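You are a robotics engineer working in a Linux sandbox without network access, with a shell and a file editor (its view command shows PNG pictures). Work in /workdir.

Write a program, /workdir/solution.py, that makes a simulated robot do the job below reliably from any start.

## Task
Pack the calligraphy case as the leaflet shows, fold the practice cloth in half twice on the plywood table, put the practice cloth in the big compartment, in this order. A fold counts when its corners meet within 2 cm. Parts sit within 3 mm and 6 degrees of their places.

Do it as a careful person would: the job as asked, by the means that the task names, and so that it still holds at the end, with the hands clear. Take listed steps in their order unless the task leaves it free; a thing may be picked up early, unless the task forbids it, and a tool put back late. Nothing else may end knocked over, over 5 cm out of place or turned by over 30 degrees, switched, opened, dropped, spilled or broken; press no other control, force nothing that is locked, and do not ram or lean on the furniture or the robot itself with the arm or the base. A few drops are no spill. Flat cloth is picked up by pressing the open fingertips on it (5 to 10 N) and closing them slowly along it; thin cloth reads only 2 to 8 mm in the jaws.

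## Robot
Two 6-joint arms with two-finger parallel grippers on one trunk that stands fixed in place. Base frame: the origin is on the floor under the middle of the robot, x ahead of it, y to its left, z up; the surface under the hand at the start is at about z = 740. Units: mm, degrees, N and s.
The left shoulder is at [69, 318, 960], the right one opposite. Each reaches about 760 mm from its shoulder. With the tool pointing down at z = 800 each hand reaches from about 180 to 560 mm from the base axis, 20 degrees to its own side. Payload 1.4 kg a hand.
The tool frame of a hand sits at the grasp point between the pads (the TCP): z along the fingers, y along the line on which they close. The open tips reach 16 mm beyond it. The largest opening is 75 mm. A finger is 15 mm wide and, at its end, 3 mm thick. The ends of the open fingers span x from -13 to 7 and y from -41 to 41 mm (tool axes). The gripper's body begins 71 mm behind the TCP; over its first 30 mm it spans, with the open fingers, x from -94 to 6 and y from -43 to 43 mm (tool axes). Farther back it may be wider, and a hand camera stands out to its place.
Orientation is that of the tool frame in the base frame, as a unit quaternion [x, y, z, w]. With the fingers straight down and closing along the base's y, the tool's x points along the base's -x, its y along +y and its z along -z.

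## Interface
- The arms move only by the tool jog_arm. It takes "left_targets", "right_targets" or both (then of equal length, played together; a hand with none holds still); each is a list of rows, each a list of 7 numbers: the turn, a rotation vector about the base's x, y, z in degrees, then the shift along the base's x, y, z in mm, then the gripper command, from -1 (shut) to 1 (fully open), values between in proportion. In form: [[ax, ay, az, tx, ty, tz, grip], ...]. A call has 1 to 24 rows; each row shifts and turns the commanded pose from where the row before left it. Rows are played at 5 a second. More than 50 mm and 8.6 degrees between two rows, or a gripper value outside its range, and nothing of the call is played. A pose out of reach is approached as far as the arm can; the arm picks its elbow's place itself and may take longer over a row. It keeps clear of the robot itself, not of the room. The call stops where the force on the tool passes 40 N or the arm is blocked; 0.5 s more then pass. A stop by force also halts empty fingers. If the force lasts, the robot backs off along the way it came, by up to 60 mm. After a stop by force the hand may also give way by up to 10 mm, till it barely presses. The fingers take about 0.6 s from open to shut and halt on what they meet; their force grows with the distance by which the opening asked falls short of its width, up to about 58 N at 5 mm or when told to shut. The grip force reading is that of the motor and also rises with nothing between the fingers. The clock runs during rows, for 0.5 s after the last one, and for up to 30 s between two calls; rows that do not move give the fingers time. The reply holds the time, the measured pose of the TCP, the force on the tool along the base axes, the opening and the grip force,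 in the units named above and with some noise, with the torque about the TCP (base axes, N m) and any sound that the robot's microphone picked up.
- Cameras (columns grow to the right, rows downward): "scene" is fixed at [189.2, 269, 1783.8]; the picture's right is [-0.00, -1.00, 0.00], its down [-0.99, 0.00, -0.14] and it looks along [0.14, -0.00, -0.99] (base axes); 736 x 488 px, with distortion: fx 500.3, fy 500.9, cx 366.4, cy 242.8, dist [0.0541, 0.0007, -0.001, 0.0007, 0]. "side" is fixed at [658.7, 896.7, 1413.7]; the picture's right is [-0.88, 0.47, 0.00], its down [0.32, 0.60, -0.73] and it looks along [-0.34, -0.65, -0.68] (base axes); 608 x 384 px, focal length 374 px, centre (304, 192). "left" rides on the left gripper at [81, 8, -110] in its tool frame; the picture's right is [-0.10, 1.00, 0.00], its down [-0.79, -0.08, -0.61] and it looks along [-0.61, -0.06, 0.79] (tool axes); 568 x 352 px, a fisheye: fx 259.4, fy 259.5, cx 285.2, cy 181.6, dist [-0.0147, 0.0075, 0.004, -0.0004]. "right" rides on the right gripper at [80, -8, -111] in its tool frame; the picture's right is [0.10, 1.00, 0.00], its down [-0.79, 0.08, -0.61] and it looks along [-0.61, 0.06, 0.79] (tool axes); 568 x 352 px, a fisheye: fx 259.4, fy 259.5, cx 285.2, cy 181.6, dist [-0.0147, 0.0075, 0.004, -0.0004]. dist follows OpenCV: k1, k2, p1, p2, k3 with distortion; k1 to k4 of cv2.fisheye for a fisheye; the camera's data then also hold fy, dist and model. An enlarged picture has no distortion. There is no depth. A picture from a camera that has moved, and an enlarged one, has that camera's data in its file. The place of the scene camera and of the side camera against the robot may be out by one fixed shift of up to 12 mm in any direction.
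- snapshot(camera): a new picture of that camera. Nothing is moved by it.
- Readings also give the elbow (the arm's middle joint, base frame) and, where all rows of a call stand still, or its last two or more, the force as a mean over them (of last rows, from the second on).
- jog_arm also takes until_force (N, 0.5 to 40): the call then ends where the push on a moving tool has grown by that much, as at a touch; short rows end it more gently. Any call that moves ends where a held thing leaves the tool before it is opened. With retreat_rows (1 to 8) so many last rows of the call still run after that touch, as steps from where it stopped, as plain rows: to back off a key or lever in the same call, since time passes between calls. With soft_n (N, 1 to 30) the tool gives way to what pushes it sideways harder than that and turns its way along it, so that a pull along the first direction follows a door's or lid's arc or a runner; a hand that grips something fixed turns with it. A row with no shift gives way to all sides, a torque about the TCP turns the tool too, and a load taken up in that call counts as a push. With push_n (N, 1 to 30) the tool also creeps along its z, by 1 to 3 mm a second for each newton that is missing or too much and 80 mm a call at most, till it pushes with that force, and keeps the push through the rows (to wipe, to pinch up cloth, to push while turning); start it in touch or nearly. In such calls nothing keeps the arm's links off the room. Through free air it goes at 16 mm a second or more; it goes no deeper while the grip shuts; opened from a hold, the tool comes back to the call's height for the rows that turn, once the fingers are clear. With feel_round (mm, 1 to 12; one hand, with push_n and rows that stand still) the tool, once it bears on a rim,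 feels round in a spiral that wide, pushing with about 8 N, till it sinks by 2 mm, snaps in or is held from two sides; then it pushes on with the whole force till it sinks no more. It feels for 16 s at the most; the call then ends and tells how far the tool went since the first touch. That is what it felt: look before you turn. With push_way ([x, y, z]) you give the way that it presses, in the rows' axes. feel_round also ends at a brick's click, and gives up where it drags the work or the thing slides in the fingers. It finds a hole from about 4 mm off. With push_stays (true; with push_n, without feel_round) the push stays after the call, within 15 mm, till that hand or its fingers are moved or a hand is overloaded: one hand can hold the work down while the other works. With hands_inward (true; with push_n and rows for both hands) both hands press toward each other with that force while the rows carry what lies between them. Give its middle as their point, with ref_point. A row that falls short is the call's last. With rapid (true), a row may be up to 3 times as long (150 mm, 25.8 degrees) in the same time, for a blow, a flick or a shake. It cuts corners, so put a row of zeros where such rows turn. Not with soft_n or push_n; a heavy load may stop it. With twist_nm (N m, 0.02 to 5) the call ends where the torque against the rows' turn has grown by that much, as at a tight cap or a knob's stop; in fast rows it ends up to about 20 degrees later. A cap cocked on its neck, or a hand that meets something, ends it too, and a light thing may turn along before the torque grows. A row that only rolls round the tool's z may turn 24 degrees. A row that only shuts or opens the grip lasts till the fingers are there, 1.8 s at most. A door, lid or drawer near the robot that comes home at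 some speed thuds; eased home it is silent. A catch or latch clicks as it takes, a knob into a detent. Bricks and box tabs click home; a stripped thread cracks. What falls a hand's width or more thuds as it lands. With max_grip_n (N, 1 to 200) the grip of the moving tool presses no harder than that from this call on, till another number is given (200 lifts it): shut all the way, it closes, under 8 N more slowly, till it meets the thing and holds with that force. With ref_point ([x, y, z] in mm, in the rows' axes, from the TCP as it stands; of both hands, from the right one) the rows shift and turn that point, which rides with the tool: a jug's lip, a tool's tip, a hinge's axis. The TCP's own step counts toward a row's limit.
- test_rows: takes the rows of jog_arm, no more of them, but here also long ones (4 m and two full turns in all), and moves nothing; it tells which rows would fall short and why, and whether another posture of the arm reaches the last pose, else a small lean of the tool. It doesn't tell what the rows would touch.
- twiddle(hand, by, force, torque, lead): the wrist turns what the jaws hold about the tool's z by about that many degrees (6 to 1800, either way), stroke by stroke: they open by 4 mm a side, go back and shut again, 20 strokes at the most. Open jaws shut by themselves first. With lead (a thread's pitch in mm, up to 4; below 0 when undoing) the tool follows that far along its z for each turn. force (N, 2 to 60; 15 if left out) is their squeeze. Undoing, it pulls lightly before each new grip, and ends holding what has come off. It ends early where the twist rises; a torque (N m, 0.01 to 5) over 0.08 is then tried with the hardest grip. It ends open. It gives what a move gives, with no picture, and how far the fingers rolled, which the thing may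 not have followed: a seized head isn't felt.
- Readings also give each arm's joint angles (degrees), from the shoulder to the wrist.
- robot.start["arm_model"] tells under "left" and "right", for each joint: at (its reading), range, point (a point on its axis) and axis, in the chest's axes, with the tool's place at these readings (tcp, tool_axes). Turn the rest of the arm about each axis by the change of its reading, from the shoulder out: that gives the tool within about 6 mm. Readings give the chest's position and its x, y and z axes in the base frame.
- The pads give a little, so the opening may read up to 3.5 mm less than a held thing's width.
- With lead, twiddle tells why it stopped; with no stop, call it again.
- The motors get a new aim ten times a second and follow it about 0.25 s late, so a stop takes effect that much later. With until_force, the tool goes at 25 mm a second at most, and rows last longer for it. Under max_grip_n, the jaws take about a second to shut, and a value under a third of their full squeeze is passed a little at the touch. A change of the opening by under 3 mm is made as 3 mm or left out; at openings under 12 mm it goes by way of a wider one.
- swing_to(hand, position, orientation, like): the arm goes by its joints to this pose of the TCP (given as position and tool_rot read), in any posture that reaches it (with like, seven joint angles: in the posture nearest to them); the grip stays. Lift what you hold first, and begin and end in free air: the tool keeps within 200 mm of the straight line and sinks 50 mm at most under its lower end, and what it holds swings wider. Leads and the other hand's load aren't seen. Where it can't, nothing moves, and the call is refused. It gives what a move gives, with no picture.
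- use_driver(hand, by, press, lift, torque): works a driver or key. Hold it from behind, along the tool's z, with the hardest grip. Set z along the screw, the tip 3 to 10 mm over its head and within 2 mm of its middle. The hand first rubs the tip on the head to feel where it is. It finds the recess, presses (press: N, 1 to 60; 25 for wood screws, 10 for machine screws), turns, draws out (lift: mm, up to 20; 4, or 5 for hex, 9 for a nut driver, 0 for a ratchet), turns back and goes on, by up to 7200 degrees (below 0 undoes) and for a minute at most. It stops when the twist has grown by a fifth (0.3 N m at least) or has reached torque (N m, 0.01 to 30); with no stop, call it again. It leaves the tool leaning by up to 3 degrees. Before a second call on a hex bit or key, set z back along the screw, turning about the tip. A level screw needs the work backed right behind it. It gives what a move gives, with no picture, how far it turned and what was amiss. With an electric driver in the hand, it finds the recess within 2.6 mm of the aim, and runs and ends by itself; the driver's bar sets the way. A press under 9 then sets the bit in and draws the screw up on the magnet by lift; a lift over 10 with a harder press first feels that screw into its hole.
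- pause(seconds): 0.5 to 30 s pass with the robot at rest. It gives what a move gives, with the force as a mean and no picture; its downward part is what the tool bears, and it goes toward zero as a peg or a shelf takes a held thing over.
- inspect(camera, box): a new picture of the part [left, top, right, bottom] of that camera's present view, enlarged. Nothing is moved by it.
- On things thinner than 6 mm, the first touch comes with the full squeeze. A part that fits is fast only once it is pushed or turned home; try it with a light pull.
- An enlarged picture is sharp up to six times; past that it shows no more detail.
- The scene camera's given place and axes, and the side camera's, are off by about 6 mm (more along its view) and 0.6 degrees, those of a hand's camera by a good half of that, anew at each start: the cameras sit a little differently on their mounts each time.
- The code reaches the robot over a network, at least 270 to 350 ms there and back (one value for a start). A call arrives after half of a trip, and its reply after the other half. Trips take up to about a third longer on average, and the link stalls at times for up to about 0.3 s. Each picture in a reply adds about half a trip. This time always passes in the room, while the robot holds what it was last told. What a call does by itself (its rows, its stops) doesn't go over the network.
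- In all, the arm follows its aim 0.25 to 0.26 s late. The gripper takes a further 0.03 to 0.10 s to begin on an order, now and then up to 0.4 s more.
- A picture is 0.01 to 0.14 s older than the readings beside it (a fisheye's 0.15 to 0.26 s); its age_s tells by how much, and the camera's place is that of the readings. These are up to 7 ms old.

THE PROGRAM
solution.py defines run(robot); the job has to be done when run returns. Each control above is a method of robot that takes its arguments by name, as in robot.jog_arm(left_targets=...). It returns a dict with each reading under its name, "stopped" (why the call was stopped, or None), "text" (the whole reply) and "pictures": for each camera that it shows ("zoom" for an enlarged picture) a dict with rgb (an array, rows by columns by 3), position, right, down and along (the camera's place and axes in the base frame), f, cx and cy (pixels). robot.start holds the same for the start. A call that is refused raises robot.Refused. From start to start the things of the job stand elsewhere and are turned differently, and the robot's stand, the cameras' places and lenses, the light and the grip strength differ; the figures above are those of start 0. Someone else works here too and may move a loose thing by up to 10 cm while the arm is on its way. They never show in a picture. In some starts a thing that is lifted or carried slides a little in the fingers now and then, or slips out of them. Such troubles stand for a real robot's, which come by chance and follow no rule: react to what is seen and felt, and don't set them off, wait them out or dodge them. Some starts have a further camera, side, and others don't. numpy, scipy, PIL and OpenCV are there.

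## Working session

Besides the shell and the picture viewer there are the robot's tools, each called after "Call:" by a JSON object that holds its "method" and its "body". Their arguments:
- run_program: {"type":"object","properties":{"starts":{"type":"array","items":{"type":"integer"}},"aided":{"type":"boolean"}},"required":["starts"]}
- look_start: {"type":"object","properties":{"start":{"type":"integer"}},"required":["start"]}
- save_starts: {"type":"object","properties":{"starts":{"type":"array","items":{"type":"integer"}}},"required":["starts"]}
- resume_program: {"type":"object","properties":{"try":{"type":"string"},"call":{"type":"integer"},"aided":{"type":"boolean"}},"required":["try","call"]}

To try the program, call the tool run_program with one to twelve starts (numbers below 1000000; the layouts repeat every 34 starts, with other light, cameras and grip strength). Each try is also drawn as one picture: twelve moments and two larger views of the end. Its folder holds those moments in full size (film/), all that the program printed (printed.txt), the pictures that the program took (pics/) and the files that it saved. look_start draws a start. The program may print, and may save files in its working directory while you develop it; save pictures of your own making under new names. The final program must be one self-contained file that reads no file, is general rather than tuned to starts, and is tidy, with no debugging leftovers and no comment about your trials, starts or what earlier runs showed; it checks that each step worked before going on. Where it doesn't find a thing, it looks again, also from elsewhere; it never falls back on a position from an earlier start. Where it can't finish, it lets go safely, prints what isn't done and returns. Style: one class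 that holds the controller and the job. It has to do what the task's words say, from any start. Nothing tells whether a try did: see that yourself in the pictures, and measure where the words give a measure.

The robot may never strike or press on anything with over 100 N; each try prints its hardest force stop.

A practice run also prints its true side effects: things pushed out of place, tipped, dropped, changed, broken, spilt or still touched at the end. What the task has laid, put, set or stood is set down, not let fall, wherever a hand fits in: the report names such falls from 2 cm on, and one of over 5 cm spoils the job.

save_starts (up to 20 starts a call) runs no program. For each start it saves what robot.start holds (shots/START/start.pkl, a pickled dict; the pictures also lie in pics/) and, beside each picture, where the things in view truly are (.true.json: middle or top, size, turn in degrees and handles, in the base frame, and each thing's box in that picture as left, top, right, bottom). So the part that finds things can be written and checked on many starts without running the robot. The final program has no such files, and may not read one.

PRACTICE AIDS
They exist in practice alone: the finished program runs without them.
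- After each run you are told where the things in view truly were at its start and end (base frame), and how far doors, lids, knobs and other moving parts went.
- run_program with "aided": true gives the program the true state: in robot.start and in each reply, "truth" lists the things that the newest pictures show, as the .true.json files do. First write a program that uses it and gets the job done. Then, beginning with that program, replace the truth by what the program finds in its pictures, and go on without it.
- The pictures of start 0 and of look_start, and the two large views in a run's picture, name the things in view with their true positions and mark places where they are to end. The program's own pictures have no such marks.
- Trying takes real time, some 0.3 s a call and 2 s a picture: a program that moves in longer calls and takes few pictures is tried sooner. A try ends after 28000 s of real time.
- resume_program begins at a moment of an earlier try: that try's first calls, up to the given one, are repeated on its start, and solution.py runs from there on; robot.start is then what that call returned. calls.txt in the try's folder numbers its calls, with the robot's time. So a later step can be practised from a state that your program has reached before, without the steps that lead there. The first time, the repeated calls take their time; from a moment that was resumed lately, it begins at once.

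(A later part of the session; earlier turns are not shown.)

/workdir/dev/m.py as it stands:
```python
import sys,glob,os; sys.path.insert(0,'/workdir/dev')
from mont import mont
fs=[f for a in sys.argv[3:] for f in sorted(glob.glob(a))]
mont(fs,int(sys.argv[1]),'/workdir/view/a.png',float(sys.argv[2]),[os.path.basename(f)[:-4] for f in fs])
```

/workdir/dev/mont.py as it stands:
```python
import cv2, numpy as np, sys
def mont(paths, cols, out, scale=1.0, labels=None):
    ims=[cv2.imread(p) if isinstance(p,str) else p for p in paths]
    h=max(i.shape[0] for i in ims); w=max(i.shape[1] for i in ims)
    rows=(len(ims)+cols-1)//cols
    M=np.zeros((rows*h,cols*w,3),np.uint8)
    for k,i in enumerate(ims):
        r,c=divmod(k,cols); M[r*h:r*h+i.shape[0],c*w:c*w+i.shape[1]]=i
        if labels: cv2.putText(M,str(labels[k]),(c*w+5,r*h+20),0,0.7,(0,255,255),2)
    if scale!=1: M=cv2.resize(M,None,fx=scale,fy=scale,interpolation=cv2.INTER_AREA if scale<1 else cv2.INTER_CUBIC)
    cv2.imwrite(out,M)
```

```bash
cd /workdir; cat src/38_cloth*; cat src/30_things*
```

```text
# ------------------------------------------------------------------------------------------- cloth

CLOTH = np.array([343.0, 274.0])
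# Each hand pinches the cloth this far from its edge, which leaves the span between the two.
MARGIN, PINCH_GAP = 20.0, 50.0
SPAN = CLOTH[1] - 2 * MARGIN
PRESS, TWIST = 8.0, 20.0
SCOOP_GAP, SCOOP_DEPTH = 40.0, 18.0


def fingertips(yaw, tilt):
    """The tool pose that has the lower edge of the fingertips at the origin."""
    T = hand_pose(np.zeros(3), yaw, tilt)
    return lift(5.6 * np.abs(T[..., 2, 0])) @ T @ lift(-16)


def clearance(left, right):
    """The room between the arms for each pair of tool poses, with balls standing for the links."""
    balls = []
    for hand, T in zip(SIDE, (left, right)):
        top, elbow, bend, wrist = map(origin, chain(hand, backward(hand, T))[1:5])
        arm = np.stack([top, (top + elbow) / 2, elbow, (elbow + bend) / 2, bend, wrist], -2)
        tool = apply(T, [(0, 0, 0), (-22, 0, -38), (-58, 0, -90), (-25, 0, -90), (81, 0, -110)])
        balls.append(np.concatenate([arm, tool], -2))
    radii = np.array([70, 70, 84, 66, 80, 76, 20, 34, 50, 50, 44])
    return (norm(balls[0][:, None, :, None] - balls[1][:, None]) - radii[:, None] - radii).min((2, 3))


def skimming(T, gap, height):
    """The tool pose moved up or down so that its open fingertips are that high over the table."""
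    tips = apply(T, np.c_[(*grid((-5.9, 5.3), (-gap / 2 - 3, gap / 2 + 3)), np.full(4, 16.0))])
    return lift(TABLE + height - tips[:, 2].min()) @ T


def laying(spine):
    """Frames of the hanging cloth's middle as it is dragged down flat.

    Here and below a crease runs along its frame's y, with the flaps toward x.
    The flaps touch down in a nearly level sweep: a flap that is lowered onto its edge curls under.
    """
    out, up = (250, 250, 195, 160, 95, 42, 25, 0), (176, 166, 150, 128, 75, 24, 8, 5)
    return spine @ shift(np.c_[out, np.zeros(8), up]) @ turn(Y, -40)


def hoisting(start, end):
    """Frames of the cloth's middle as it is pinched, lifted till it hangs free and brought to a frame."""
    top, steps = lift(186) @ start, np.linspace(0, 1, 5)[:-1]
    turned = untwist(inverse(top) @ end) * (1, 1, 1, 0, 0, 0)
    across = shift(np.outer(steps, origin(end - top))) @ top @ [twist(k * turned) for k in steps]
    return np.array([start, lift(25) @ start, lift(75) @ start, *across])


def turning_over(spine):
    """Frames of the left fingertips as they lay their end of the spine on the other end.

    They keep a little toward the flaps, so that the loose corner slides round on the table and is
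    only drawn onto the cloth at the last: pushed over cloth it sticks and curls under. They also
    twist, which keeps the two layers that they hold from fanning out.
    """
    angle = np.r_[np.arange(10, 180, 20), 180, 180]
    aside = np.outer((angle / 180) ** 2, (0, -4, 3)) + 9 * UP
    aside[-1] = (-14, 4, 9)
    radius = SPAN / 2 - 16 * np.sin(np.radians(angle))
    return (spine @ shift(aside) @ turn(Y, -46) @ turn(Z, -angle) @ shift(np.outer(radius, (0, 1, 0)))
            @ turn(X, TWIST * np.minimum(angle / 90, 1)))


def towing(crease, case, depth, roll):
    """Frames of the fingertips that take a crease that deep and draw it over the wall into the compartment."""
    end, hold = case @ shift((0, 22 + depth, 5)) @ turn(Z, 90), crease @ shift((depth, 0, 6)) @ turn(Y, -roll)
    far, aside, _ = origin(inverse(end) @ hold)
    out = np.r_[far - 18, np.linspace(far - 48, 96, 4), 52, 22, 7, 0]
    up = np.r_[48, np.full(4, 68), 60, 36, 18, 9]
    left = np.clip((out - 96) / (far - 114), 0, 1)
    way = (end @ shift(np.c_[out, aside * left, up]) @ turn(Z, heading((inverse(end) @ crease)[:3, X]) * left)
           @ turn(Y, -np.interp(out, (7, 22, far - 48, far), (32, 46, 46, roll))))
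    return np.array([hold, shift(-6 * crease[:3, X]) @ lift(22) @ hold, *way])


def cloth_outline(view, table, blanked, grain):
    """The points round the patch on the table that has the cloth's colour and most of its red print.

    Strips that are narrower than the grain do not count.
    """
    low = table.min(0)
    tint = tints(plan_view(view, low, table.max(0), TABLE + 4, 1.0)) - view.white
    red, blue, bright = np.moveaxis(cv2.GaussianBlur(tint, (3, 3), 0), -1, 0)
    mask = np.uint8((red < 0.3) & (np.abs(blue - 0.07) < 0.17) & (bright > -1))
    mask *= cover(np.zeros_like(mask), table - low, 1)
    for body in blanked:
        cover(mask, shadow(view, apply(body.pose, body.shape.points), TABLE + 4) - low, 0)
    for operation, size in ((cv2.MORPH_CLOSE, 7), (cv2.MORPH_OPEN, grain)):
        mask = cv2.morphologyEx(mask, operation, np.ones((size, size)))
    outlines, _ = cv2.findContours(mask, cv2.RETR_EXTERNAL, cv2.CHAIN_APPROX_NONE)
    red = np.nan_to_num(red)
    printed = cv2.GaussianBlur(red, (0, 0), 1.5) - cv2.GaussianBlur(red, (0, 0), 6) > 0.04
    printed &= cv2.erode(mask, np.ones((15, 15))) > 0
    shares = [printed[cv2.drawContours(np.zeros_like(mask), [line], 0, 1, -1) > 0].sum() for line in outlines]
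    if max(shares, default=0) < 300:
        return None
    return np.float32(low + outlines[np.argmax(shares)][:, 0, ::-1])


def cloth_shape(points):
    """The rectangle round an outline, and the outline's corners.

    The corners are indexed by their side along the rectangle's x, then y, the lower first.
    """
    middle, _, angle = cv2.minAreaRect(points)
    frame = shift((*middle, TABLE + 1)) @ turn(Z, (angle + 45) % 90 - 45)
    points = np.c_[points, np.full(len(points), TABLE + 1)]
    flat = apply(inverse(frame), points)[:, :2]
    corners = points[[[(flat @ (x, y)).argmax() for y in (-1, 1)] for x in (-1, 1)]]
    return Record(frame=frame, size=np.ptp(flat, axis=0), corners=corners, points=points)


def skew(cloth):
    """The angle from the base's x to the cloth's long side."""
    return (heading(cloth.frame[:3, cloth.size.argmax()]) + 90) % 180 - 90


def near_side(cloth, frame, ys):
    """The points of an outline that are lowest along a frame's x, at these places along its y."""
    flat = apply(inverse(frame), cloth.points)
    return apply(frame, [(flat[np.abs(flat[:, 1] - y) < 10, 0].min(), y, 0) for y in ys])


def crease_between(right, left):
    return shift((right + left) / 2) @ turn(Z, heading(left - right) - 90)


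def middle_line(cloth):
    """The frame of the line that halves the open cloth."""
    frame = crease_between(*cloth.corners.mean(0))
    return crease_between(*(near_side(cloth, frame @ turn(Z, angle), [0])[0] for angle in (90, -90)))


def cloth_tints(view, frame, xs, ys):
    """The tints on a grid in a frame's plane; NaN where the camera does not see it."""
    points = apply(frame, np.stack(np.broadcast_arrays(xs[:, None], ys, 0.0), -1))
    uv = project(view, points)
    seen = in_picture(view, uv)
    for body in riders(view):
        seen &= ~hidden(body, origin(eye_pose(view)), points.reshape(-1, 3)).reshape(seen.shape)
    return np.where(seen[..., None], tints(sample(view.picture['rgb'], uv)) - view.white, np.nan)


def still_there(view, cloth):
    """Whether no plywood shows where the cloth was measured to lie."""
    xs = np.arange(-200, 200, 4.0)
    inside = np.zeros((len(xs), len(xs)), np.uint8)
    cv2.fillPoly(inside, [np.int32((apply(inverse(cloth.frame), cloth.points)[:, 1::-1] - xs[0]) / 4)], 1)
    bare = cv2.erode(inside, np.ones((7, 7))) * (cloth_tints(view, cloth.frame, xs, xs)[..., 1] < -0.08)
    return cv2.morphologyEx(bare, cv2.MORPH_OPEN, np.ones((3, 3))).sum() < 40


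def mean_seen(values, axis):
    return np.nansum(values, axis) / np.where(np.isnan(values).all(axis), np.nan, np.isfinite(values).sum(axis))


def red_lines(profile):
    """How much redder than its surroundings each place is, in a profile with steps of 0.5 mm."""
    seen, red = np.isfinite(profile) * 1.0, np.nan_to_num(profile)
    near, wide = (gaussian_filter1d(red, s) / (gaussian_filter1d(seen, s) + 1e-6) for s in (2.5, 10))
    return (near - wide) * (gaussian_filter1d(seen, 4) > 0.9)


def edge_distance(view, frame):
    """How far from a frame's origin, against its y, the cloth ends on the plywood; None if unseen."""
    ys = np.arange(12, -48, -0.5)
    wood = mean_seen(cloth_tints(view, frame, np.arange(-14, 15, 2.0), ys)[..., 1], 0) < -0.08
    return -ys[wood.argmax()] if wood.any() else None


def print_offset(view, frame, lines, gathers=(0,)):
    """Where along a frame's x the middle of the cloth is, by the red lines at these distances from it.

    The frame's y points into the cloth. A pinch has drawn the lines in by one of the gathers.
    """
    xs = np.arange(-200, 200, 0.5)
    red = red_lines(mean_seen(cloth_tints(view, frame, xs, np.arange(8, 40, 2.0))[..., 0], 1))
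    offset, gather = grid(np.arange(-26, 26, 0.5), gathers)
    score = sum(np.interp(offset + side * (line - gather), xs, red) / (1 + line / 80)
                for line in lines for side in (1, -1))
    return Record(offset=offset[score.argmax()], gather=gather[score.argmax()], score=score.max())


# ------------------------------------------------------------------------------------------ things

INSERT = 22.0
FLOOR = 4.0
BOARD_TOP = 9.0
COMPARTMENT = np.array([0.0, 95.0, FLOOR])
HOVER = 35.0
FINGER = ((16, -5.9, 5.3, 0, 3), (-9.3, -26.8, 6.3, 0.34, 6.4), (-45.5, -56.8, 6.3, 2.5, 21.3),
          (-71, -94, 6.3, 3.5, 22))
POCKETS = [(rectangle(213.3, 14, INSERT, (0, y)), 5) for y in (-9, -39)]
POCKETS += [(rectangle(92, 18, INSERT, (x, -73)), 6.5) for x in (56, -56)]
POCKETS += [(rectangle(87, 54, INSERT, (-64, -136)), 10), (rectangle(22, 22, INSERT, (24, -164)), 10),
            (circle(24, INSERT, (86, -138)), 10), (circle(17, INSERT, (24, -117)), 10)]


def case_shape():
    """The case, from the middle of its underside, with the big compartment toward +y."""
    walls = [block(4.5, 375, 0, 26, (s * 122.4, 0)) for s in (1, -1)]
    walls += [block(240.3, 4.5, 0, 26, (0, s * 185.25)) for s in (1, -1)]
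    inside = [block(240.3, 190, 0, INSERT, (0, -88)), block(240.3, 176, 0, FLOOR, (0, 95))]
    return make_shape(walls + inside, [(rim, UP, 1) for rim, _ in POCKETS])


def finger_solids(gap, grown=0.0):
    """The two fingers in tool axes, from their cross sections: z, x from, x to, y from, y to."""
    return [np.array([[x, side * (gap / 2 + y), z + grown]
                      for z, x0, x1, y0, y1 in pair
                      for x in (x0 - grown, x1 + grown) for y in (y0 - grown, y1 + grown)])
            for pair in zip(FINGER, FINGER[1:]) for side in (1, -1)]


def finger_outline(gap):
    """The fingers' ends as dark silhouettes, without the seams between their sections."""
    shape = make_shape(finger_solids(gap))
    low, high = np.sort([shape.a[:, 2], shape.b[:, 2]], 0)
    kept = (low > -50) & ((high > low) | (low > 0))
    for key in ('a', 'b', 'n1', 'n2'):
        setattr(shape, key, getattr(shape, key)[kept])
    shape.sharp, shape.polarity = np.zeros(kept.sum(), bool), np.ones(kept.sum())
    return shape


def gripper_blocker(gap):
    return make_shape(finger_solids(gap, 1.5) + [block(120, 130, -120, -60, (-44, 0))])


def hand_points(gap, opening=0.0):
    """Points on the hand in tool axes, as it opens from a gap, and how far each stays off things."""
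    points = []
    for z in (16, 10, 2, -9, -21, -33, -45, -58):
        x0, x1, y0, y1 = (np.interp(-z, -np.array(FINGER)[:, 0], c) for c in np.array(FINGER).T[1:])
        points += [(x, side * (gap / 2 + y), z) for side in (1, -1)
                   for y in np.linspace(y0 + 1, y1 + opening / 2, 2 + (opening > 14))
                   for x in np.linspace(x0, x1, 2 + int((x1 - x0) / 16))]
    xs, ys = np.linspace(-94, 10, 5), np.linspace(-1, 1, 6)
    for axes in ((xs, max(47, (gap + opening) / 2 + 24.5) * ys, (-70,)), (xs, 62 * ys, (-120,)),
                 ((69, 93), (-20, 0, 20), (-96, -122)), ((-80, -10), (-40, 40), (-190,))):
        points += list(zip(*grid(*axes)))
    points = np.array(points, float)
    return points, np.interp(-points[:, 2], (-16, 60), (0.3, 7))


def grasps(tips, width, spins=(0, 180), angles=np.arange(-30, 53, 7.5), frame=np.eye(4), cost=0.0):
    """Tool poses in a part's axes that close on it with the fingertips at one of the given points.

    The tool is spun about the frame's z from closing along its y, then tilted about the line on
    which it closes. From above, the tips' lower corner is at the point. With a wider range of
    angles the tips go a little beyond it.
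    """
    tip, spin, angle = grid(np.arange(len(tips)), spins, angles)
    T = frame @ hand_pose(np.zeros(3), spin, angle)
    if np.ptp(angles) < 90:
        T = lift(5.6 * np.abs(T[:, 2, 0])) @ T @ lift(-16)
    else:
        T = T @ lift(-12)
    return [Record(pose=shift(tips[k]) @ pose, width=width, span=width, cost=cost + 2 * k)
            for k, pose in zip(tip, T)]


def askew(part, grasp):
    """Tool poses turned, rolled or drawn back from a grasp on a resting part, and what each costs.

    The part turns into the square grasp as the fingers close.
    """
    T = part.pose @ grasp.pose
    pivot = shift(apply(T, 16 * UP)) @ turn(Z, heading(T[:3, Y]))
    yaw, roll, back = grid(np.arange(-30, 31, 10), np.arange(-24, 25, 8), (0, 4, 8))
    change = turn(Z, yaw) @ turn(Y, roll)
    tips = apply(inverse(pivot) @ T, [(0, side * (grasp.width / 2 + 7), 16) for side in (1, -1)])
    rise = tips[:, 2].min() - apply(change, tips)[..., 2].min(1)
    poses = lift(rise + 0.4 * back) @ pivot @ change @ inverse(pivot) @ T @ lift(-0.6 * back)
    return poses, 4 + (yaw / 7) ** 2 + (roll / 5) ** 2 + back


def straddled(part, grasp, T):
    """The grasp made from a tool pose askew of it; None if the fingers would miss the part."""
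    x, y, z = apply(inverse(T) @ part.pose, part.skin).T
    edge = np.interp(-z, -np.array(FINGER)[:, 0], np.array(FINGER)[:, 1])
    across = apply(inverse(grasp.pose), part.skin)[:, 1]
    gripped = (z < 12) & (x > edge + 1) & (x < 5)
    if not all((gripped & (side * across > grasp.width / 2 - 1)).any() for side in (1, -1)):
        return None
    passed = y[(z < 18) & (x > edge - 3) & (x < 9)]
    pose = inverse(part.pose) @ T @ shift((0, (passed.min() + passed.max()) / 2, 0))
    return Record(pose=pose, width=grasp.width, span=np.ptp(passed), cost=grasp.cost)


def make_part(name, solids, marks, colours, seats, holds, stances, symmetry, mass, base=None, drop=0,
              hollow=False):
    """A part, described from the middle of its underside and used from its centre.

    It belongs at one of the seats, on its base part or else in the case. The stances are the ways
    in which it can rest, upright first. It repeats so many times in a turn about its z (0: round).
    It is let go drop above its seat.
    """
    height = np.vstack(solids)[:, 2].max()
    down = lift(-height / 2)
    shape = make_shape([apply(down, s) for s in solids], [(apply(down, p), n, n is UP) for p, n in marks])
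    for hold in holds:
        hold.pose = down @ hold.pose
    return Record(name=name, shape=shape, skin=skin(shape, 3), radius=norm(shape.points).max(),
                  height=height, colours=colours, grasps=holds, stances=stances, symmetry=symmetry,
                  mass=mass, base=base, drop=drop, hollow=hollow,
                  depth=(11 if base else INSERT) - seats[0][2],
                  seats=[shift(seat) @ lift(height / 2) for seat in seats],
                  pose=None, packed=False, doubtful=False, missed=[])


def make_parts():
    """The parts in the order of the leaflet."""
    upright, on_side, on_end = np.eye(4), turn(X, 90), turn(Y, 90)
    around, all_round = np.arange(0, 360, 30), np.arange(-180, 180, 7.5)
    steep = dict(angles=np.array([-45, 60, 67.5]), cost=12)

    def at(*heights):
        return [(0, 0, z) for z in heights]

    def bands(radius, *heights):
        return [(circle(radius, z), None) for z in heights]

    def brush(name, colours, y):
        along = lift(6) @ turn(Y, 90)
        solid = apply(along, lathe((6, -105), (6, 77), (4.2, 92), (0.6, 105), count=16))
        ferrule = [(apply(along, circle(6, x, count=16)), None) for x in (57, 67.5)]
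        holds = grasps([(x, 0, 1.5) for x in (-8, -28, 12)], 12)
        return make_part(name, [solid], ferrule, colours, [(-1.1, y, INSERT - 5)], holds, [upright],
                         1, 0.03, drop=4.5)

    def weight():
        holds = grasps([(0, 0, 3.5), (0, 0, 9), (-12, 0, 9), (12, 0, 9)], 16)
        ends = [(x, 0, 9) for x in (26, -26)]
        holds += grasps(ends, 16, angles=all_round, cost=12)
        holds += grasps(ends, 18, angles=all_round, frame=on_side, cost=12)
        part = make_part('paperweight', [block(90, 16, 0, 18)], [], ['brass'],
                         [(x, -73, INSERT - 6.5) for x in (56, -56)], holds, [upright, on_end, on_side], 2, 0.3)
        part.shape.polished, part.shape.rounded = True, 1.0
        return part

    pot = make_part('paste pot', [lathe((23, 0), (23, 22))],
                    [(circle(18.9, 22), UP), *bands(23, 4.7, 8.75)], ['paste', 'white'],
                    [(86, -138, INSERT - 10)],
                    grasps(at(6, 12.5), 46, around) + grasps(at(13), 46, around, **steep),
                    [upright], 0, 0.07, hollow=True)
    stone = make_part('ink stone', [block(85, 52, 0, 22)], [(rectangle(73.5, 40.5, 22), UP)],
                      ['slate'], [(-64, -136, INSERT - 10)],
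                      grasps([(0, 0, 6), (0, 0, 12.5), (-12, 0, 8), (12, 0, 8)], 52)
                      + grasps(at(13), 52, **steep), [upright], 2, 0.3, hollow=True)
    pot_cover = make_part('pot cover', [lathe((17, 0), (17, 6.7)),
                                        lathe((23, 6.7), (23, 10.7), (6, 15.9)),
                                        lathe((6, 15.9), (7.25, 25.5), (5, 29))], [], ['blue'],
                          [(0, 0, 11 - 6.7)], grasps(at(17.5), 14.5, around), [upright], 0, 0.03, pot)
    stone_cover = make_part('stone cover', [block(85, 52, 8.5, 17), block(71, 38, 0, 8.5)], [],
                            ['rosewood'], [(0, 0, 11 - 8.5)],
                            grasps([(0, 0, 5), (0, 0, 9.5), (-12, 0, 6), (12, 0, 6)], 52)
                            + grasps(at(12), 52, **steep), [upright], 2, 0.07, stone)
    stone_cover.shape.rounded = 0.9
    seal = make_part('seal', [block(20, 20, 0, 56)], [], ['jade'],
                     [(24, -164, INSERT - 10)],
                     grasps(at(34, 41), 20, (0, 90, 180, 270))
                     + grasps(at(40, 28, 16), 20, (0, 90, 180, 270), all_round, cost=10),
                     [upright, on_end], 4, 0.08)
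    bottle = make_part('ink bottle', [lathe((16, 0), (16, 45.7), (9, 52.8)), lathe((9.4, 52.8), (9.4, 66))],
                       bands(16, 13.9, 23.4, 29.2, 39), ['black', 'cream'], [(24, -117, INSERT - 10)],
                       grasps(at(30), 32, around) + grasps(at(54), 18.8, around, cost=4)
                       + grasps(at(36), 32, around[::3], all_round, cost=10),
                       [upright, on_end], 0, 0.08)
    return [brush('beige brush', ['bamboo', 'white'], -9),
            brush('brown brush', ['ebony', 'tuft'], -39),
            weight(), weight(), pot, stone, pot_cover, stone_cover, seal, bottle]


CASE = case_shape()
BOARD = make_shape([block(330, 240, 0, BOARD_TOP)])
RAILS = make_shape([block(10, length, BOARD_TOP, top, (x, y)) for x in (-70, 30)
                    for length, y, top in ((78, 33, 18), (12, 0, 21), (26, 33, 21), (12, 66, 21))])
LEAFLET = make_shape([np.array([(x, y, z) for x, z in ((-5, 0), (195, 0), (185, 265))
                                for y in (-216, 216)], float)])
TRUNK = make_shape([block(246, 846, 0, 860, (40, 0)), block(130, 740, 0, 1000, (50, 0))])
```

```bash
cd /workdir; cat src/40_control*; cat src/35_ground*
```

```text
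class Job:
    """The controller of the robot and the job that it does."""

    def __init__(self, robot):
        self.robot = robot
        self.random = np.random.default_rng(0)
        self.arms = {hand: self.new_arm(hand) for hand in SIDE}
        self.overhead = Record(pose=camera_pose(robot.start['pictures']['scene']))
        self.whites = {}
        self.case, self.board, self.rails, self.leaflet = (
            Record(shape=shape, pose=None) for shape in (CASE, BOARD, RAILS, LEAFLET))
        self.trunk = Record(shape=TRUNK, pose=np.eye(4))
        self.table = self.cloth = None
        self.parts = make_parts()

    # ---------------------------------------------------------------------------------------- arms

    def new_arm(self, hand):
        start = self.robot.start
        pose = self.read_pose(start, hand)
        mount = inverse(pose) @ camera_pose(start['pictures'][hand])
        return Record(command=pose, q=backward(hand, pose), slack=np.zeros(6), grip=1.0,
                      gap=start[hand + '_finger_gap'], errors=ERROR_MEAN.copy(),
                      doubt=np.diag(ERROR_SPREAD ** 2), leads=LEADS.copy(), given_mount=mount,
                      mount=mount, held=None, hold=None, astray=False)

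    @staticmethod
    def read_pose(reply, hand):
        T = shift(reply[hand + '_position'])
        T[:3, :3] = Rotation.from_quat(reply[hand + '_tool_rot']).as_matrix()
        return T

    def links(self, hand, errors=None):
        """The true angles of an arm's links."""
        arm = self.arms[hand]
        errors = arm.errors if errors is None else errors
        return arm.q + joint_errors(hand, arm.q, errors) + errors[LASH] * arm.slack

    def tool(self, hand):
        return true_pose(hand, self.links(hand), self.arms[hand].errors)

    def readings_for(self, hand, links):
        errors = self.arms[hand].errors
        return links - joint_errors(hand, links - joint_errors(hand, links, errors), errors)

    def reach_margin(self, hand, T):
        """Degrees left to the nearest joint limit at these tool poses; negative out of reach."""
        errors = self.arms[hand].errors
        q = true_links(hand, T, errors) - errors[OFFSET]
        return np.nan_to_num(np.minimum(q - JOINT_LOW, JOINT_HIGH - q).min(-1), nan=-90.0)

    def note(self, reply):
        """Take over the readings of a reply. The local calibration fades with the way gone."""
        for hand, arm in self.arms.items():
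            q = backward(hand, self.read_pose(reply, hand))
            gone = q - arm.q
            arm.q, arm.gap = q, reply[hand + '_finger_gap']
            kept = np.ones(36)
            kept[LOCAL] = np.exp(-norm(gone) / 50 - min(norm(gone), 1) / 12)
            arm.errors = arm.errors * kept
            arm.doubt = arm.doubt * np.outer(kept, kept) + np.diag((1 - kept ** 2) * ERROR_SPREAD ** 2)
        return reply

    def swing(self, hand, T):
        """Go through free air to a pose as it is read; this also fixes the commanded pose."""
        arm = self.arms[hand]
        before = arm.q
        try:
            self.note(self.robot.swing_to(hand=hand, position=origin(T).tolist(),
                                          orientation=Rotation.from_matrix(T[:3, :3]).as_quat().tolist()))
            arm.command, arm.astray = T, False
            arm.slack = np.clip(arm.slack + (arm.q - before) / 0.25, -1, 1)
        except self.robot.Refused:
            q = backward(hand, T)
            self.move({hand: true_pose(hand, q + joint_errors(hand, q, arm.errors), arm.errors)})
            arm.astray = True

    @staticmethod
    def rows(start, poses, grip):
        before = np.concatenate([start[None], poses[:-1]])
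        return np.c_[untwist(poses @ inverse(before))[:, :3], origin(poses) - origin(before),
                     np.broadcast_to(grip, len(poses))]

    def send(self, commands, grips=None, **options):
        """Play commanded poses, a row each, for one hand or both. False if they fell short.

        A stop makes the measured poses the commanded ones, for both arms.
        """
        rows = {hand: self.rows(self.arms[hand].command, poses, (grips or {}).get(hand, self.arms[hand].grip))
                for hand, poses in commands.items()}
        count = len(next(iter(commands.values())))
        for part in np.array_split(np.arange(count), -(-count // 24)):
            reply = self.note(self.robot.jog_arm(
                **{hand + '_targets': rows[hand][part].tolist() for hand in rows}, **options))
            short = 'out of reach' in reply['text']
            for hand, arm in self.arms.items():
                if hand in rows:
                    arm.command, arm.grip = commands[hand][part[-1]], float(rows[hand][part[-1], 6])
                    arm.astray |= short or 'push_n' in options
                if reply['stopped'] or short and hand in rows:
                    arm.command = forward(hand, arm.q)
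            if reply['stopped'] or short:
                return False
        return True

    def allowed(self, hand, *poses):
        """Whether the robot would let the tool go to these poses; it keeps well clear of its own body."""
        arm = self.arms[hand]
        aims = self.readings_for(hand, true_links(hand, shift((-5, 0, 0)) @ poses[::-1], arm.errors))
        if np.isnan(aims).any():
            return True
        poses = forward(hand, np.vstack([np.linspace(backward(hand, arm.command), aims[0], 7)[1:], aims[1:]]))
        reply = self.robot.test_rows(**{hand + '_targets': self.rows(arm.command, poses, arm.grip).tolist()})
        return "robot's body" not in reply['text']

    def move(self, paths, pace=30.0, grips=None, learn=False, press=0.0):
        """Take one hand or both through true tool poses, by at most pace mm a row.

        Each joint's command leads it by its friction and by what the load makes it sag, so that it
        arrives where it should. Slow moves through free air can teach the leads.
        """
        ways, counts = {}, 1
        for hand, path in paths.items():
            way = true_links(hand, np.reshape(path, (-1, 4, 4)), self.arms[hand].errors)
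            if self.reach_margin(hand, np.reshape(path, (-1, 4, 4))).min() < -2.5:
                raise RuntimeError(f'a pose is out of the {hand} arm\'s reach')
            ways[hand] = way = np.vstack([self.links(hand), way])
            poses = forward(hand, way)
            steps = untwist(inverse(poses[:-1]) @ poses[1:])
            need = np.max([norm(steps[:, 3:]), 5 * norm(steps[:, :3]),
                           4 * np.abs(np.diff(way, axis=0)).max(1)], 0)
            counts = np.maximum(counts, np.ceil(need / pace).astype(int))
        aims = {}
        for hand, way in ways.items():
            arm = self.arms[hand]
            links = np.vstack([np.linspace(a, b, n + 1)[1:] for a, b, n in zip(way, way[1:], counts)])
            sense, offsets = np.zeros(6), []
            for leg in np.diff(way, axis=0):
                sense = np.where(np.abs(leg) > 0.04, np.sign(leg), sense)
                arm.slack = np.where(sense == 0, arm.slack, sense)
                lead = (arm.leads[0] * (1 - sense) + arm.leads[1] * (1 + sense)) / 2
                offsets.append(lead - arm.errors[LASH] * arm.slack)
            aim = self.readings_for(hand, links) + np.repeat(offsets, counts, 0)
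            if arm.held:
                torque = arm.held.mass * 9.81 * levers(hand, links, origin(arm.hold)) / 1000
                aim += np.degrees(torque / STIFFNESS)
            aim -= np.degrees(press * levers(hand, links, 16 * UP) / 1000 / STIFFNESS)
            aim = np.clip(aim, JOINT_LOW + 0.3, JOINT_HIGH - 0.3)
            aims[hand] = np.vstack([backward(hand, arm.command), aim, aim[-1]])
        before = {hand: self.arms[hand].q for hand in ways}
        done = self.send(self.within_row_limits(aims), grips)
        for hand, way in ways.items() if done and learn else ():
            arm, leg, short = self.arms[hand], way[-1] - way[-2], way[-1] - self.links(hand)
            stuck = (np.abs(arm.q - before[hand]) < 0.04) & (short * leg > 0) & (np.abs(short) > 0.08)
            more = np.where(stuck, 0.22 * np.sign(short), 0.35 * np.clip(short, -0.6, 0.6))
            arm.leads = LEADS * np.clip((arm.leads + more * [leg < -0.3, leg > 0.3]) / LEADS, 0.4, 2.2)
        return done

    @staticmethod
    def within_row_limits(aims):
        """Commanded poses along joint angles, with every step that is too long for a row halved."""
        while True:
            poses = {hand: forward(hand, q) for hand, q in aims.items()}
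            steps = np.array([untwist(inverse(T[:-1]) @ T[1:]) for T in poses.values()])
            long = np.flatnonzero(((norm(steps[..., :3]) > 8.4) | (norm(steps[..., 3:]) > 49)).any(0))
            if not len(long):
                return {hand: T[1:] for hand, T in poses.items()}
            aims = {hand: np.insert(q, long + 1, (q[long] + q[long + 1]) / 2, 0)
                    for hand, q in aims.items()}

    def set_gap(self, hand, gap, rows=1, **options):
        """Open or shut the fingers to a gap, over so many rows, with the arm at rest."""
        arm = self.arms[hand]
        grips = np.linspace(arm.grip, np.clip(gap / 37.5 - 1, -1, 1), rows + 1)[1:]
        return self.send({hand: np.repeat(arm.command[None], rows, 0)}, {hand: grips}, **options)

    def bodies(self, but=None):
        """The things whose places are known."""
        things = [self.case, self.board, self.rails, *self.parts]
        return [thing for thing in things if thing.pose is not None and thing is not but]

    def obstacles(self, but=None):
        return widened(height_field([*self.bodies(but), self.leaflet, self.trunk]), 2)

    def raised(self, hand, T, height):
        """The pose that much higher, and tilted or drawn inward where the arm needs that."""
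        bearing = turn(Z, heading(origin(T) - shoulder(hand)))
        lean, inward = grid(np.arange(-30, 61, 2), (0, 0.3, 0.6))
        poses = (shift(origin(T)) @ bearing @ shift(height * np.c_[-inward, 0 * lean, 1 + 0 * lean])
                 @ turn(Y, -lean) @ inverse(bearing) @ shift(-origin(T)) @ T)
        cost = np.abs(lean) + 60 * inward - 100 * np.minimum(self.reach_margin(hand, poses), 2.5)
        return poses[cost.argmin()]

    def route(self, hand, T):
        """The lowest and straightest way to a pose that keeps the hand and its load clear.

        A long way also clears the tallest part, wherever someone may have put that. The light
        leaflet is given a wide berth.
        """
        arm, here = self.arms[hand], self.tool(hand)
        field = np.maximum(self.obstacles(arm.held), TABLE + 68 * (norm(origin(T - here)[:2]) > 60))
        points = hand_points(arm.gap, 75 - arm.gap)[0]
        if arm.held:
            points = np.vstack([points, apply(arm.hold, arm.held.skin[:300])])
        leaflet = ConvexHull(apply(self.leaflet.pose, LEAFLET.points)).equations
        best = (-np.inf, None)
        for rise, inward in sorted(zip(*grid(np.arange(0, 200, 10), (0, 50, 100, 150))), key=sum):
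            level = min(here[2, 3], T[2, 3]) + rise
            path = [self.raised(hand, E, level - E[2, 3]) if level > E[2, 3] else E for E in (here, T)]
            if inward:
                middle = true_pose(hand, true_links(hand, np.array(path), arm.errors).mean(0), arm.errors)
                path.insert(1, shift(inward * unit((shoulder(hand) - origin(middle)) * (1, 1, 0))) @ middle)
            if self.reach_margin(hand, np.array(path)).min() > -2:
                links = true_links(hand, np.array(path), arm.errors)
                way = np.linspace(links[:-1], links[1:], 24).reshape(-1, 6)
                placed = apply(true_pose(hand, way, arm.errors), points)
                berth = (placed @ leaflet[:, :3].T + leaflet[:, 3]).max(-1).min()
                room = min(headroom(field, placed).min(), 17) + min(berth, 45) / 3
                if room > best[0] + 2 or room > 31:
                    best = room, path
                if room > 31:
                    break
        return [*(best[1] or []), T]

    def travel(self, hand, T, gap=None):
        """Go to a pose through free air. If the command has gone astray, fix it on arrival."""
        arm = self.arms[hand]
        grips = None if gap is None else {hand: min(gap / 37.5 - 1, 1)}
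        done = self.move({hand: self.route(hand, T)}, 24 if arm.held else 36, grips)
        if done and (arm.astray or norm(origin(self.tool(hand) - T)) > 9):
            self.swing(hand, forward(hand, arm.q))
        return done

    def park(self, hand, bearing=PARKED[0]):
        """Take an arm out of the way, to its own side."""
        q = np.r_[SIDE[hand] * bearing, PARKED[1:]]
        arm = self.arms[hand]
        if np.abs(arm.q - q)[1:4].max() > 8 or SIDE[hand] * arm.q[0] < bearing - 8:
            self.travel(hand, true_pose(hand, q, arm.errors))

    # ------------------------------------------------------------------------------------- cameras

    def scene_view(self, centre=None, width=None):
        """A picture from above: all of it, or enlarged so that it spans width mm about a point."""
        if centre is None:
            picture = self.robot.snapshot(camera='scene')['pictures']['scene']
            return make_view(picture, self.overhead, white=self.whites.get('scene'))
        lens = self.robot.start['pictures']['scene']
        size = np.array(lens['rgb'].shape[1::-1], float)
        seen = apply(inverse(self.overhead.pose), centre)
        box = size * np.clip(width * lens['f'] / seen[2] / size[0], 1 / 6, 1)
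        corner = np.clip(pixels(lens, seen) - box / 2, 0, size - box)
        reply = self.robot.inspect(camera='scene', box=np.r_[corner, corner + box].astype(int).tolist())
        picture = reply['pictures']['zoom']
        given = inverse(camera_pose(lens)) @ camera_pose(picture)
        return make_view(picture, self.overhead, given, self.whites.get('scene'))

    def hand_view(self, hand):
        """A picture from a hand at rest, on a carrier that stands for the tool."""
        arm = self.arms[hand]
        for _ in range(4):
            picture = self.robot.snapshot(camera=hand)['pictures'][hand]
            pose = camera_pose(picture) @ inverse(arm.given_mount)
            crept = norm(origin(pose) - origin(forward(hand, arm.q)))
            arm.q = backward(hand, pose)
            if crept < 1.0:
                break
        view = make_view(picture, Record(pose=self.tool(hand)), arm.mount, self.whites.get(hand),
                         [gripper_blocker(arm.gap)])
        if view.white is None:
            view.white = self.whites[hand] = white_point(view, self.case)
        return view

    def tool_doubt(self, hand):
        """How the tool's pose varies with the arm's errors, and the covariance that results."""
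        arm = self.arms[hand]
        back = inverse(self.tool(hand))
        varied = [true_pose(hand, self.links(hand, e), e) for e in arm.errors + 0.01 * np.eye(36)]
        slope = untwist(back @ np.array(varied)).T / 0.01
        return slope, slope @ arm.doubt @ slope.T + np.diag([0.02] * 3 + [0.05] * 3) ** 2

    def localise(self, hand, view, landmarks, others=()):
        """Find the tool's pose from the landmarks in its picture and calibrate the arm with it."""
        arm, tool = self.arms[hand], view.carrier
        slope, doubt = self.tool_doubt(hand)
        expected, best = tool.pose, None
        spread = np.sqrt(np.diag(doubt))
        blur = view.picture['f'] * (np.radians(spread[:3].max()) + spread[3:].max() / 250)
        span = float(np.clip(2 * blur, 4, 30))
        for attempt in range(16 if span > 10 else 4):
            scatter = self.random.multivariate_normal(np.zeros(6), doubt) * min(attempt, 2) * 0.6
            tool.pose = expected @ twist(scatter)
            if span > 10 or attempt:
                u, v = np.degrees(best_slide(view, landmarks, max(span, 10), others) / view.picture['f'])
                tool.pose = tool.pose @ view.mount @ twist([v, -u, 0, 0, 0, 0]) @ inverse(view.mount)
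            reaches = [r for r in (10, 7, 5) if r < span or attempt] + [4, 3, 2]
            fit = align([view], landmarks, [unknown(tool, doubt, expected)], reaches, others, 6)
            fit.met, fit.pose = fit.share @ fit.count / max(fit.count.sum(), 1), tool.pose
            if best is None or fit.met > best.met:
                best = fit
            if best.met > 0.75:
                break
        found = best.met > 0.6 and best.count.sum() > 40
        if found:
            gain = arm.doubt @ slope.T
            weight = best.information @ np.linalg.inv(np.eye(6) + doubt @ best.information)
            arm.errors = arm.errors + gain @ np.linalg.solve(doubt, untwist(inverse(expected) @ best.pose))
            left = arm.doubt - gain @ weight @ gain.T
            arm.doubt = (left + left.T) / 2
        tool.pose = self.tool(hand)
        return found

    def find_mount(self, hand, picture):
        """Fit the camera's place on the hand to the outline of the fingers."""
        arm = self.arms[hand]
        fingers = Record(shape=finger_outline(arm.gap), pose=np.eye(4))
        camera = Record(pose=None)
        view, best = make_view(picture, camera), (0, arm.mount)
        for depth in (0, 3, -3):
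            camera.pose = arm.given_mount @ lift(depth)
            slide = best_slide(view, [fingers], 16, spacing=3) * 115 / picture['f']
            camera.pose = camera.pose @ shift([*-slide, 0])
            prior = unknown(camera, [0.3] * 3 + [3] * 3, arm.given_mount)
            fit = align([view], [fingers], [prior], [6, 4, 3, 2, 2], spacing=2)
            best = max(best, (fit.share[0], camera.pose), key=lambda pair: pair[0])
        arm.mount = best[1]
        return best[0]

    # --------------------------------------------------------------------------- case, board, arms

    def find_furniture(self):
        """Locate the case and the board; their known sizes also set the scene camera right."""
        flat = [1e-3, 1e-3, 3, 20, 20, 1e-3]
        given = self.overhead.pose
        for _ in range(3):
            whole = self.scene_view()
            self.case.pose = find_slab(whole, 240, 366, 24, lambda rgb: tints(rgb)[..., 0])
            self.board.pose = find_slab(whole, 330, 240, BOARD_TOP, lambda rgb: tints(rgb) @ (-1, 1, 0))
            bodies = [self.case, self.board]
            unknowns = [unknown(body, flat) for body in bodies]
            unknowns.append(unknown(self.overhead, [0.5, 0.5, 0.4, 4, 4, 8], given))
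            align([whole], bodies, unknowns, [4, 3, 2, 2], spacing=3)
            views = [self.scene_view(origin(body.pose), 600) for body in bodies]
            fit = align(views, bodies, unknowns, [4, 3, 2, 2], spacing=3)
            if fit.share.min() > 0.55:
                self.rails.pose = self.board.pose
                whole.white = self.whites['scene'] = white_point(whole, self.case)
                self.leaflet.pose = find_leaflet(whole, self.case)
                self.table = find_table(whole, bodies)
                return whole
        raise RuntimeError('the case or the parts board was not found')

    def landmarks(self):
        return [self.case, self.board]

    def gaze(self, hand, target, height, swivel=0.0, tilt=10.0):
        """A tool pose at a height over the table, with the camera looking toward the target."""
        yaw = heading(target - shoulder(hand))
        for back in range(0, 400, 20):
            place = apply(turn(Z, yaw), (-back, 0, 0)) + (*target[:2], TABLE + height)
            T = hand_pose(place, yaw + swivel, tilt)
            if self.reach_margin(hand, T) > 4:
                break
        return T

    def calibrate(self, hand):
        """Show the case to an arm's camera from several poses, then the board to the left one."""
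        side, case, board = SIDE[hand], self.case.pose, self.board.pose
        stops = [(apply(case, (-40, 60 * side, 0)), 190, 0, 10),
                 (apply(case, (-60, 40 + 90 * side, 0)), 140, 40 * side, 25),
                 (apply(case, (-30, 70 + 130 * side, 0)), 130, -30 * side, 0)]
        if hand == 'left':
            stops += [(apply(board, (-30, -60, 0)), 190, 0, 10), (apply(board, (0, 0, 0)), 160, 40, 25)]
        found = 0
        for number, stop in enumerate(stops):
            self.swing(hand, self.gaze(hand, *stop))
            self.note(self.robot.pause(seconds=1.0))
            view = self.hand_view(hand)
            if not number:
                self.find_mount(hand, view.picture)
                view.mount = self.arms[hand].mount
            found += self.localise(hand, view, self.landmarks(), self.bodies())
        if found < 2:
            raise RuntimeError(f'the {hand} camera does not recognise the case')

# -------------------------------------------------------------------------------- the height field

CELL = 2.0
CORNER = np.array([0.0, -760.0])
CELLS = (460, 880)


def cover(image, points, value):
    """Paint the convex hull of points that are given as rows and columns."""
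    hull = cv2.convexHull(np.round(points[:, ::-1] * 16).astype(np.int32))
    return cv2.fillConvexPoly(image, hull, value, cv2.LINE_8, 4)


def height_field(bodies):
    """The height of the table and of the bodies on it, rows along x and columns along y."""
    field = np.full(CELLS, TABLE, np.float32)
    for body in bodies:
        for solid in body.shape.solids:
            points = apply(body.pose, solid)
            planes = ConvexHull(points).equations
            low, high = (np.clip((p[:2] - CORNER) // CELL + 1, 0, CELLS).astype(int)
                         for p in (points.min(0), points.max(0)))
            i, j = grid(np.arange(low[0], high[0]), np.arange(low[1], high[1]))
            upward = planes[:, 2] > -1e-6
            level = -((np.c_[i, j] * CELL + CORNER) @ planes[:, :2].T + planes[:, 3])
            level /= np.where(upward, np.maximum(planes[:, 2], 1e-6), planes[:, 2])
            top, bottom = level[:, upward].min(1), level[:, ~upward].max(1)
            field[i, j] = np.where(top > bottom, np.maximum(field[i, j], top), field[i, j])
        for rim, depth in POCKETS if body.shape is CASE else ():
            rim = apply(body.pose, rim + np.sign(rim - rim.mean(0)) * [1, 1, 0])
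            cover(field, (rim[:, :2] - CORNER) / CELL, TABLE + INSERT - depth)
    return field


def widened(field, by):
    size = 2 * round(by / CELL) + 1
    return cv2.dilate(field, cv2.getStructuringElement(cv2.MORPH_ELLIPSE, (size, size)))


def headroom(field, points):
    """How far the points are above the field."""
    cell = np.clip((points[..., :2] - CORNER) / CELL + 0.5, 0, np.subtract(CELLS, 1)).astype(int)
    return points[..., 2] - field[cell[..., 0], cell[..., 1]]


def settled(part, pose, field):
    """The pose in which a part rests on the field, leaning from the given one where it must."""
    points = part.skin @ pose[:3, :3].T
    depth = -points[:, 2].min()
    points, lean = points[points[:, 2] < min(11 - depth, -1)], np.zeros(2)
    level = np.ptp(headroom(field, points * [1.1, 1.1, 0] + origin(pose))) < 0.5
    for step, count in ((1, 0),) if level else ((5, 6), (1, 4)):
        a, b = grid(*(middle + step * np.arange(-count, count + 1) for middle in lean))
        leans = turn(X, a) @ turn(Y, b)
        rise = -headroom(field, apply(leans, points) + origin(pose)).min(1)
        k = (rise + depth * (1 - leans[:, 2, 2]) + 0.02 * np.hypot(a, b)).argmin()
        lean = np.array([a[k], b[k]])
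    return lift(rise[k]) @ shift(origin(pose)) @ leans[k] @ shift(-origin(pose)) @ pose
```

```bash
cd /workdir; ls runs/060_start358 | head -50; ls runs/060_start358/film; python dev/m.py 4 0.6 'runs/060_start358/x*_cloth.png' 'runs/060_start373/x*_cloth.png'; cat dev/lab34.py; cat dev/t128.py
```

```text
calls.pkl
calls.txt
ck_139_p2.pkl
ck_197_p3.pkl
ck_251_p4.pkl
ck_310_p5.pkl
ck_365_p6.pkl
ck_427_p7.pkl
ck_48_p0.pkl
ck_495_p8.pkl
ck_735_p9.pkl
ck_794_packed.pkl
ck_866_stow.pkl
ck_92_p1.pkl
film
film.png
log.txt
ov
pics
printed.txt
solution.py
x00_cloth.png
x01_row.png
x02_row.png
x03_row.png
x04_row.png
x05_row.png
x06_row.png
x07_row.png
x08_row.png
x09_row.png
x10_row.png
x11_cloth.png
00_0s.png
01_46s.png
02_98s.png
03_161s.png
04_248s.png
05_385s.png
06_532s.png
07_698s.png
08_866s.png
09_1068s.png
10_1315s.png
11_1507s.png
from lab31 import *
class L34(L31):
    tries=0
    def pinch(s,*a):
        s.tries+=1
        if s.tries>3: raise RuntimeError('pinch')
        return super().pinch(*a)
TW={17:22,51:30,85:14,43:22,77:30,105:22,37:22,41:30,42:22,81:30,130:22,61:14}
def run(robot):
    M.TWIST=float(TW[start_number()]); log('## V',M.TWIST); guard(robot,work,L34)
import sys; sys.path.insert(0,'/workdir/dev')
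from rig import *
import glob,re
f=lambda v:str(np.round(v).astype(int).tolist()).replace(' ','')
def st(C): return np.r_[C[0,:2]-C[3,:2],C[2,:2]-C[3,:2],C[1,:2]-C[2,:2]]
for run in sys.argv[1:]:
  for d in sorted(glob.glob(f'runs/{run}_start*'),key=lambda d:int(d.split('start')[1])):
    g=glob.glob(d+'/ck_*_stow.pkl')
    if not g: continue
    n0=int(re.search(r'ck_(\d+)_stow',g[0]).group(1)); n=-1; seq=[]
    for name,kw,r in calls(d):
        if isinstance(r,str): continue
        n+=1
        t=[x for x in (r.get('truth') or []) if x['name']=='practice cloth']
        if n>=n0 and t and 'right_targets' in kw: seq.append((kw['right_targets'][-1][6],r['right_finger_gap'],np.array(t[0]['own_corners'])))
    k=[i for i,s in enumerate(seq) if s[0]<-0.95]
    if not k: print(d[5:],'no grip'); continue
    a,b,c=st(seq[k[0]-1][2]),st(seq[k[0]][2]),st(seq[-1][2]); sp=lambda C:norm(C[:,None]-C).max()
    print(d[5:].replace('start',''),'pre',f(-a),'%.0f'%sp(seq[k[0]-1][2]),'g%.0f>%.0f'%(seq[k[0]][1],seq[k[-1]][1]),'shut',f(a-b),'tow',f(b-c),'s%.0f'%sp(seq[-1][2]))
```

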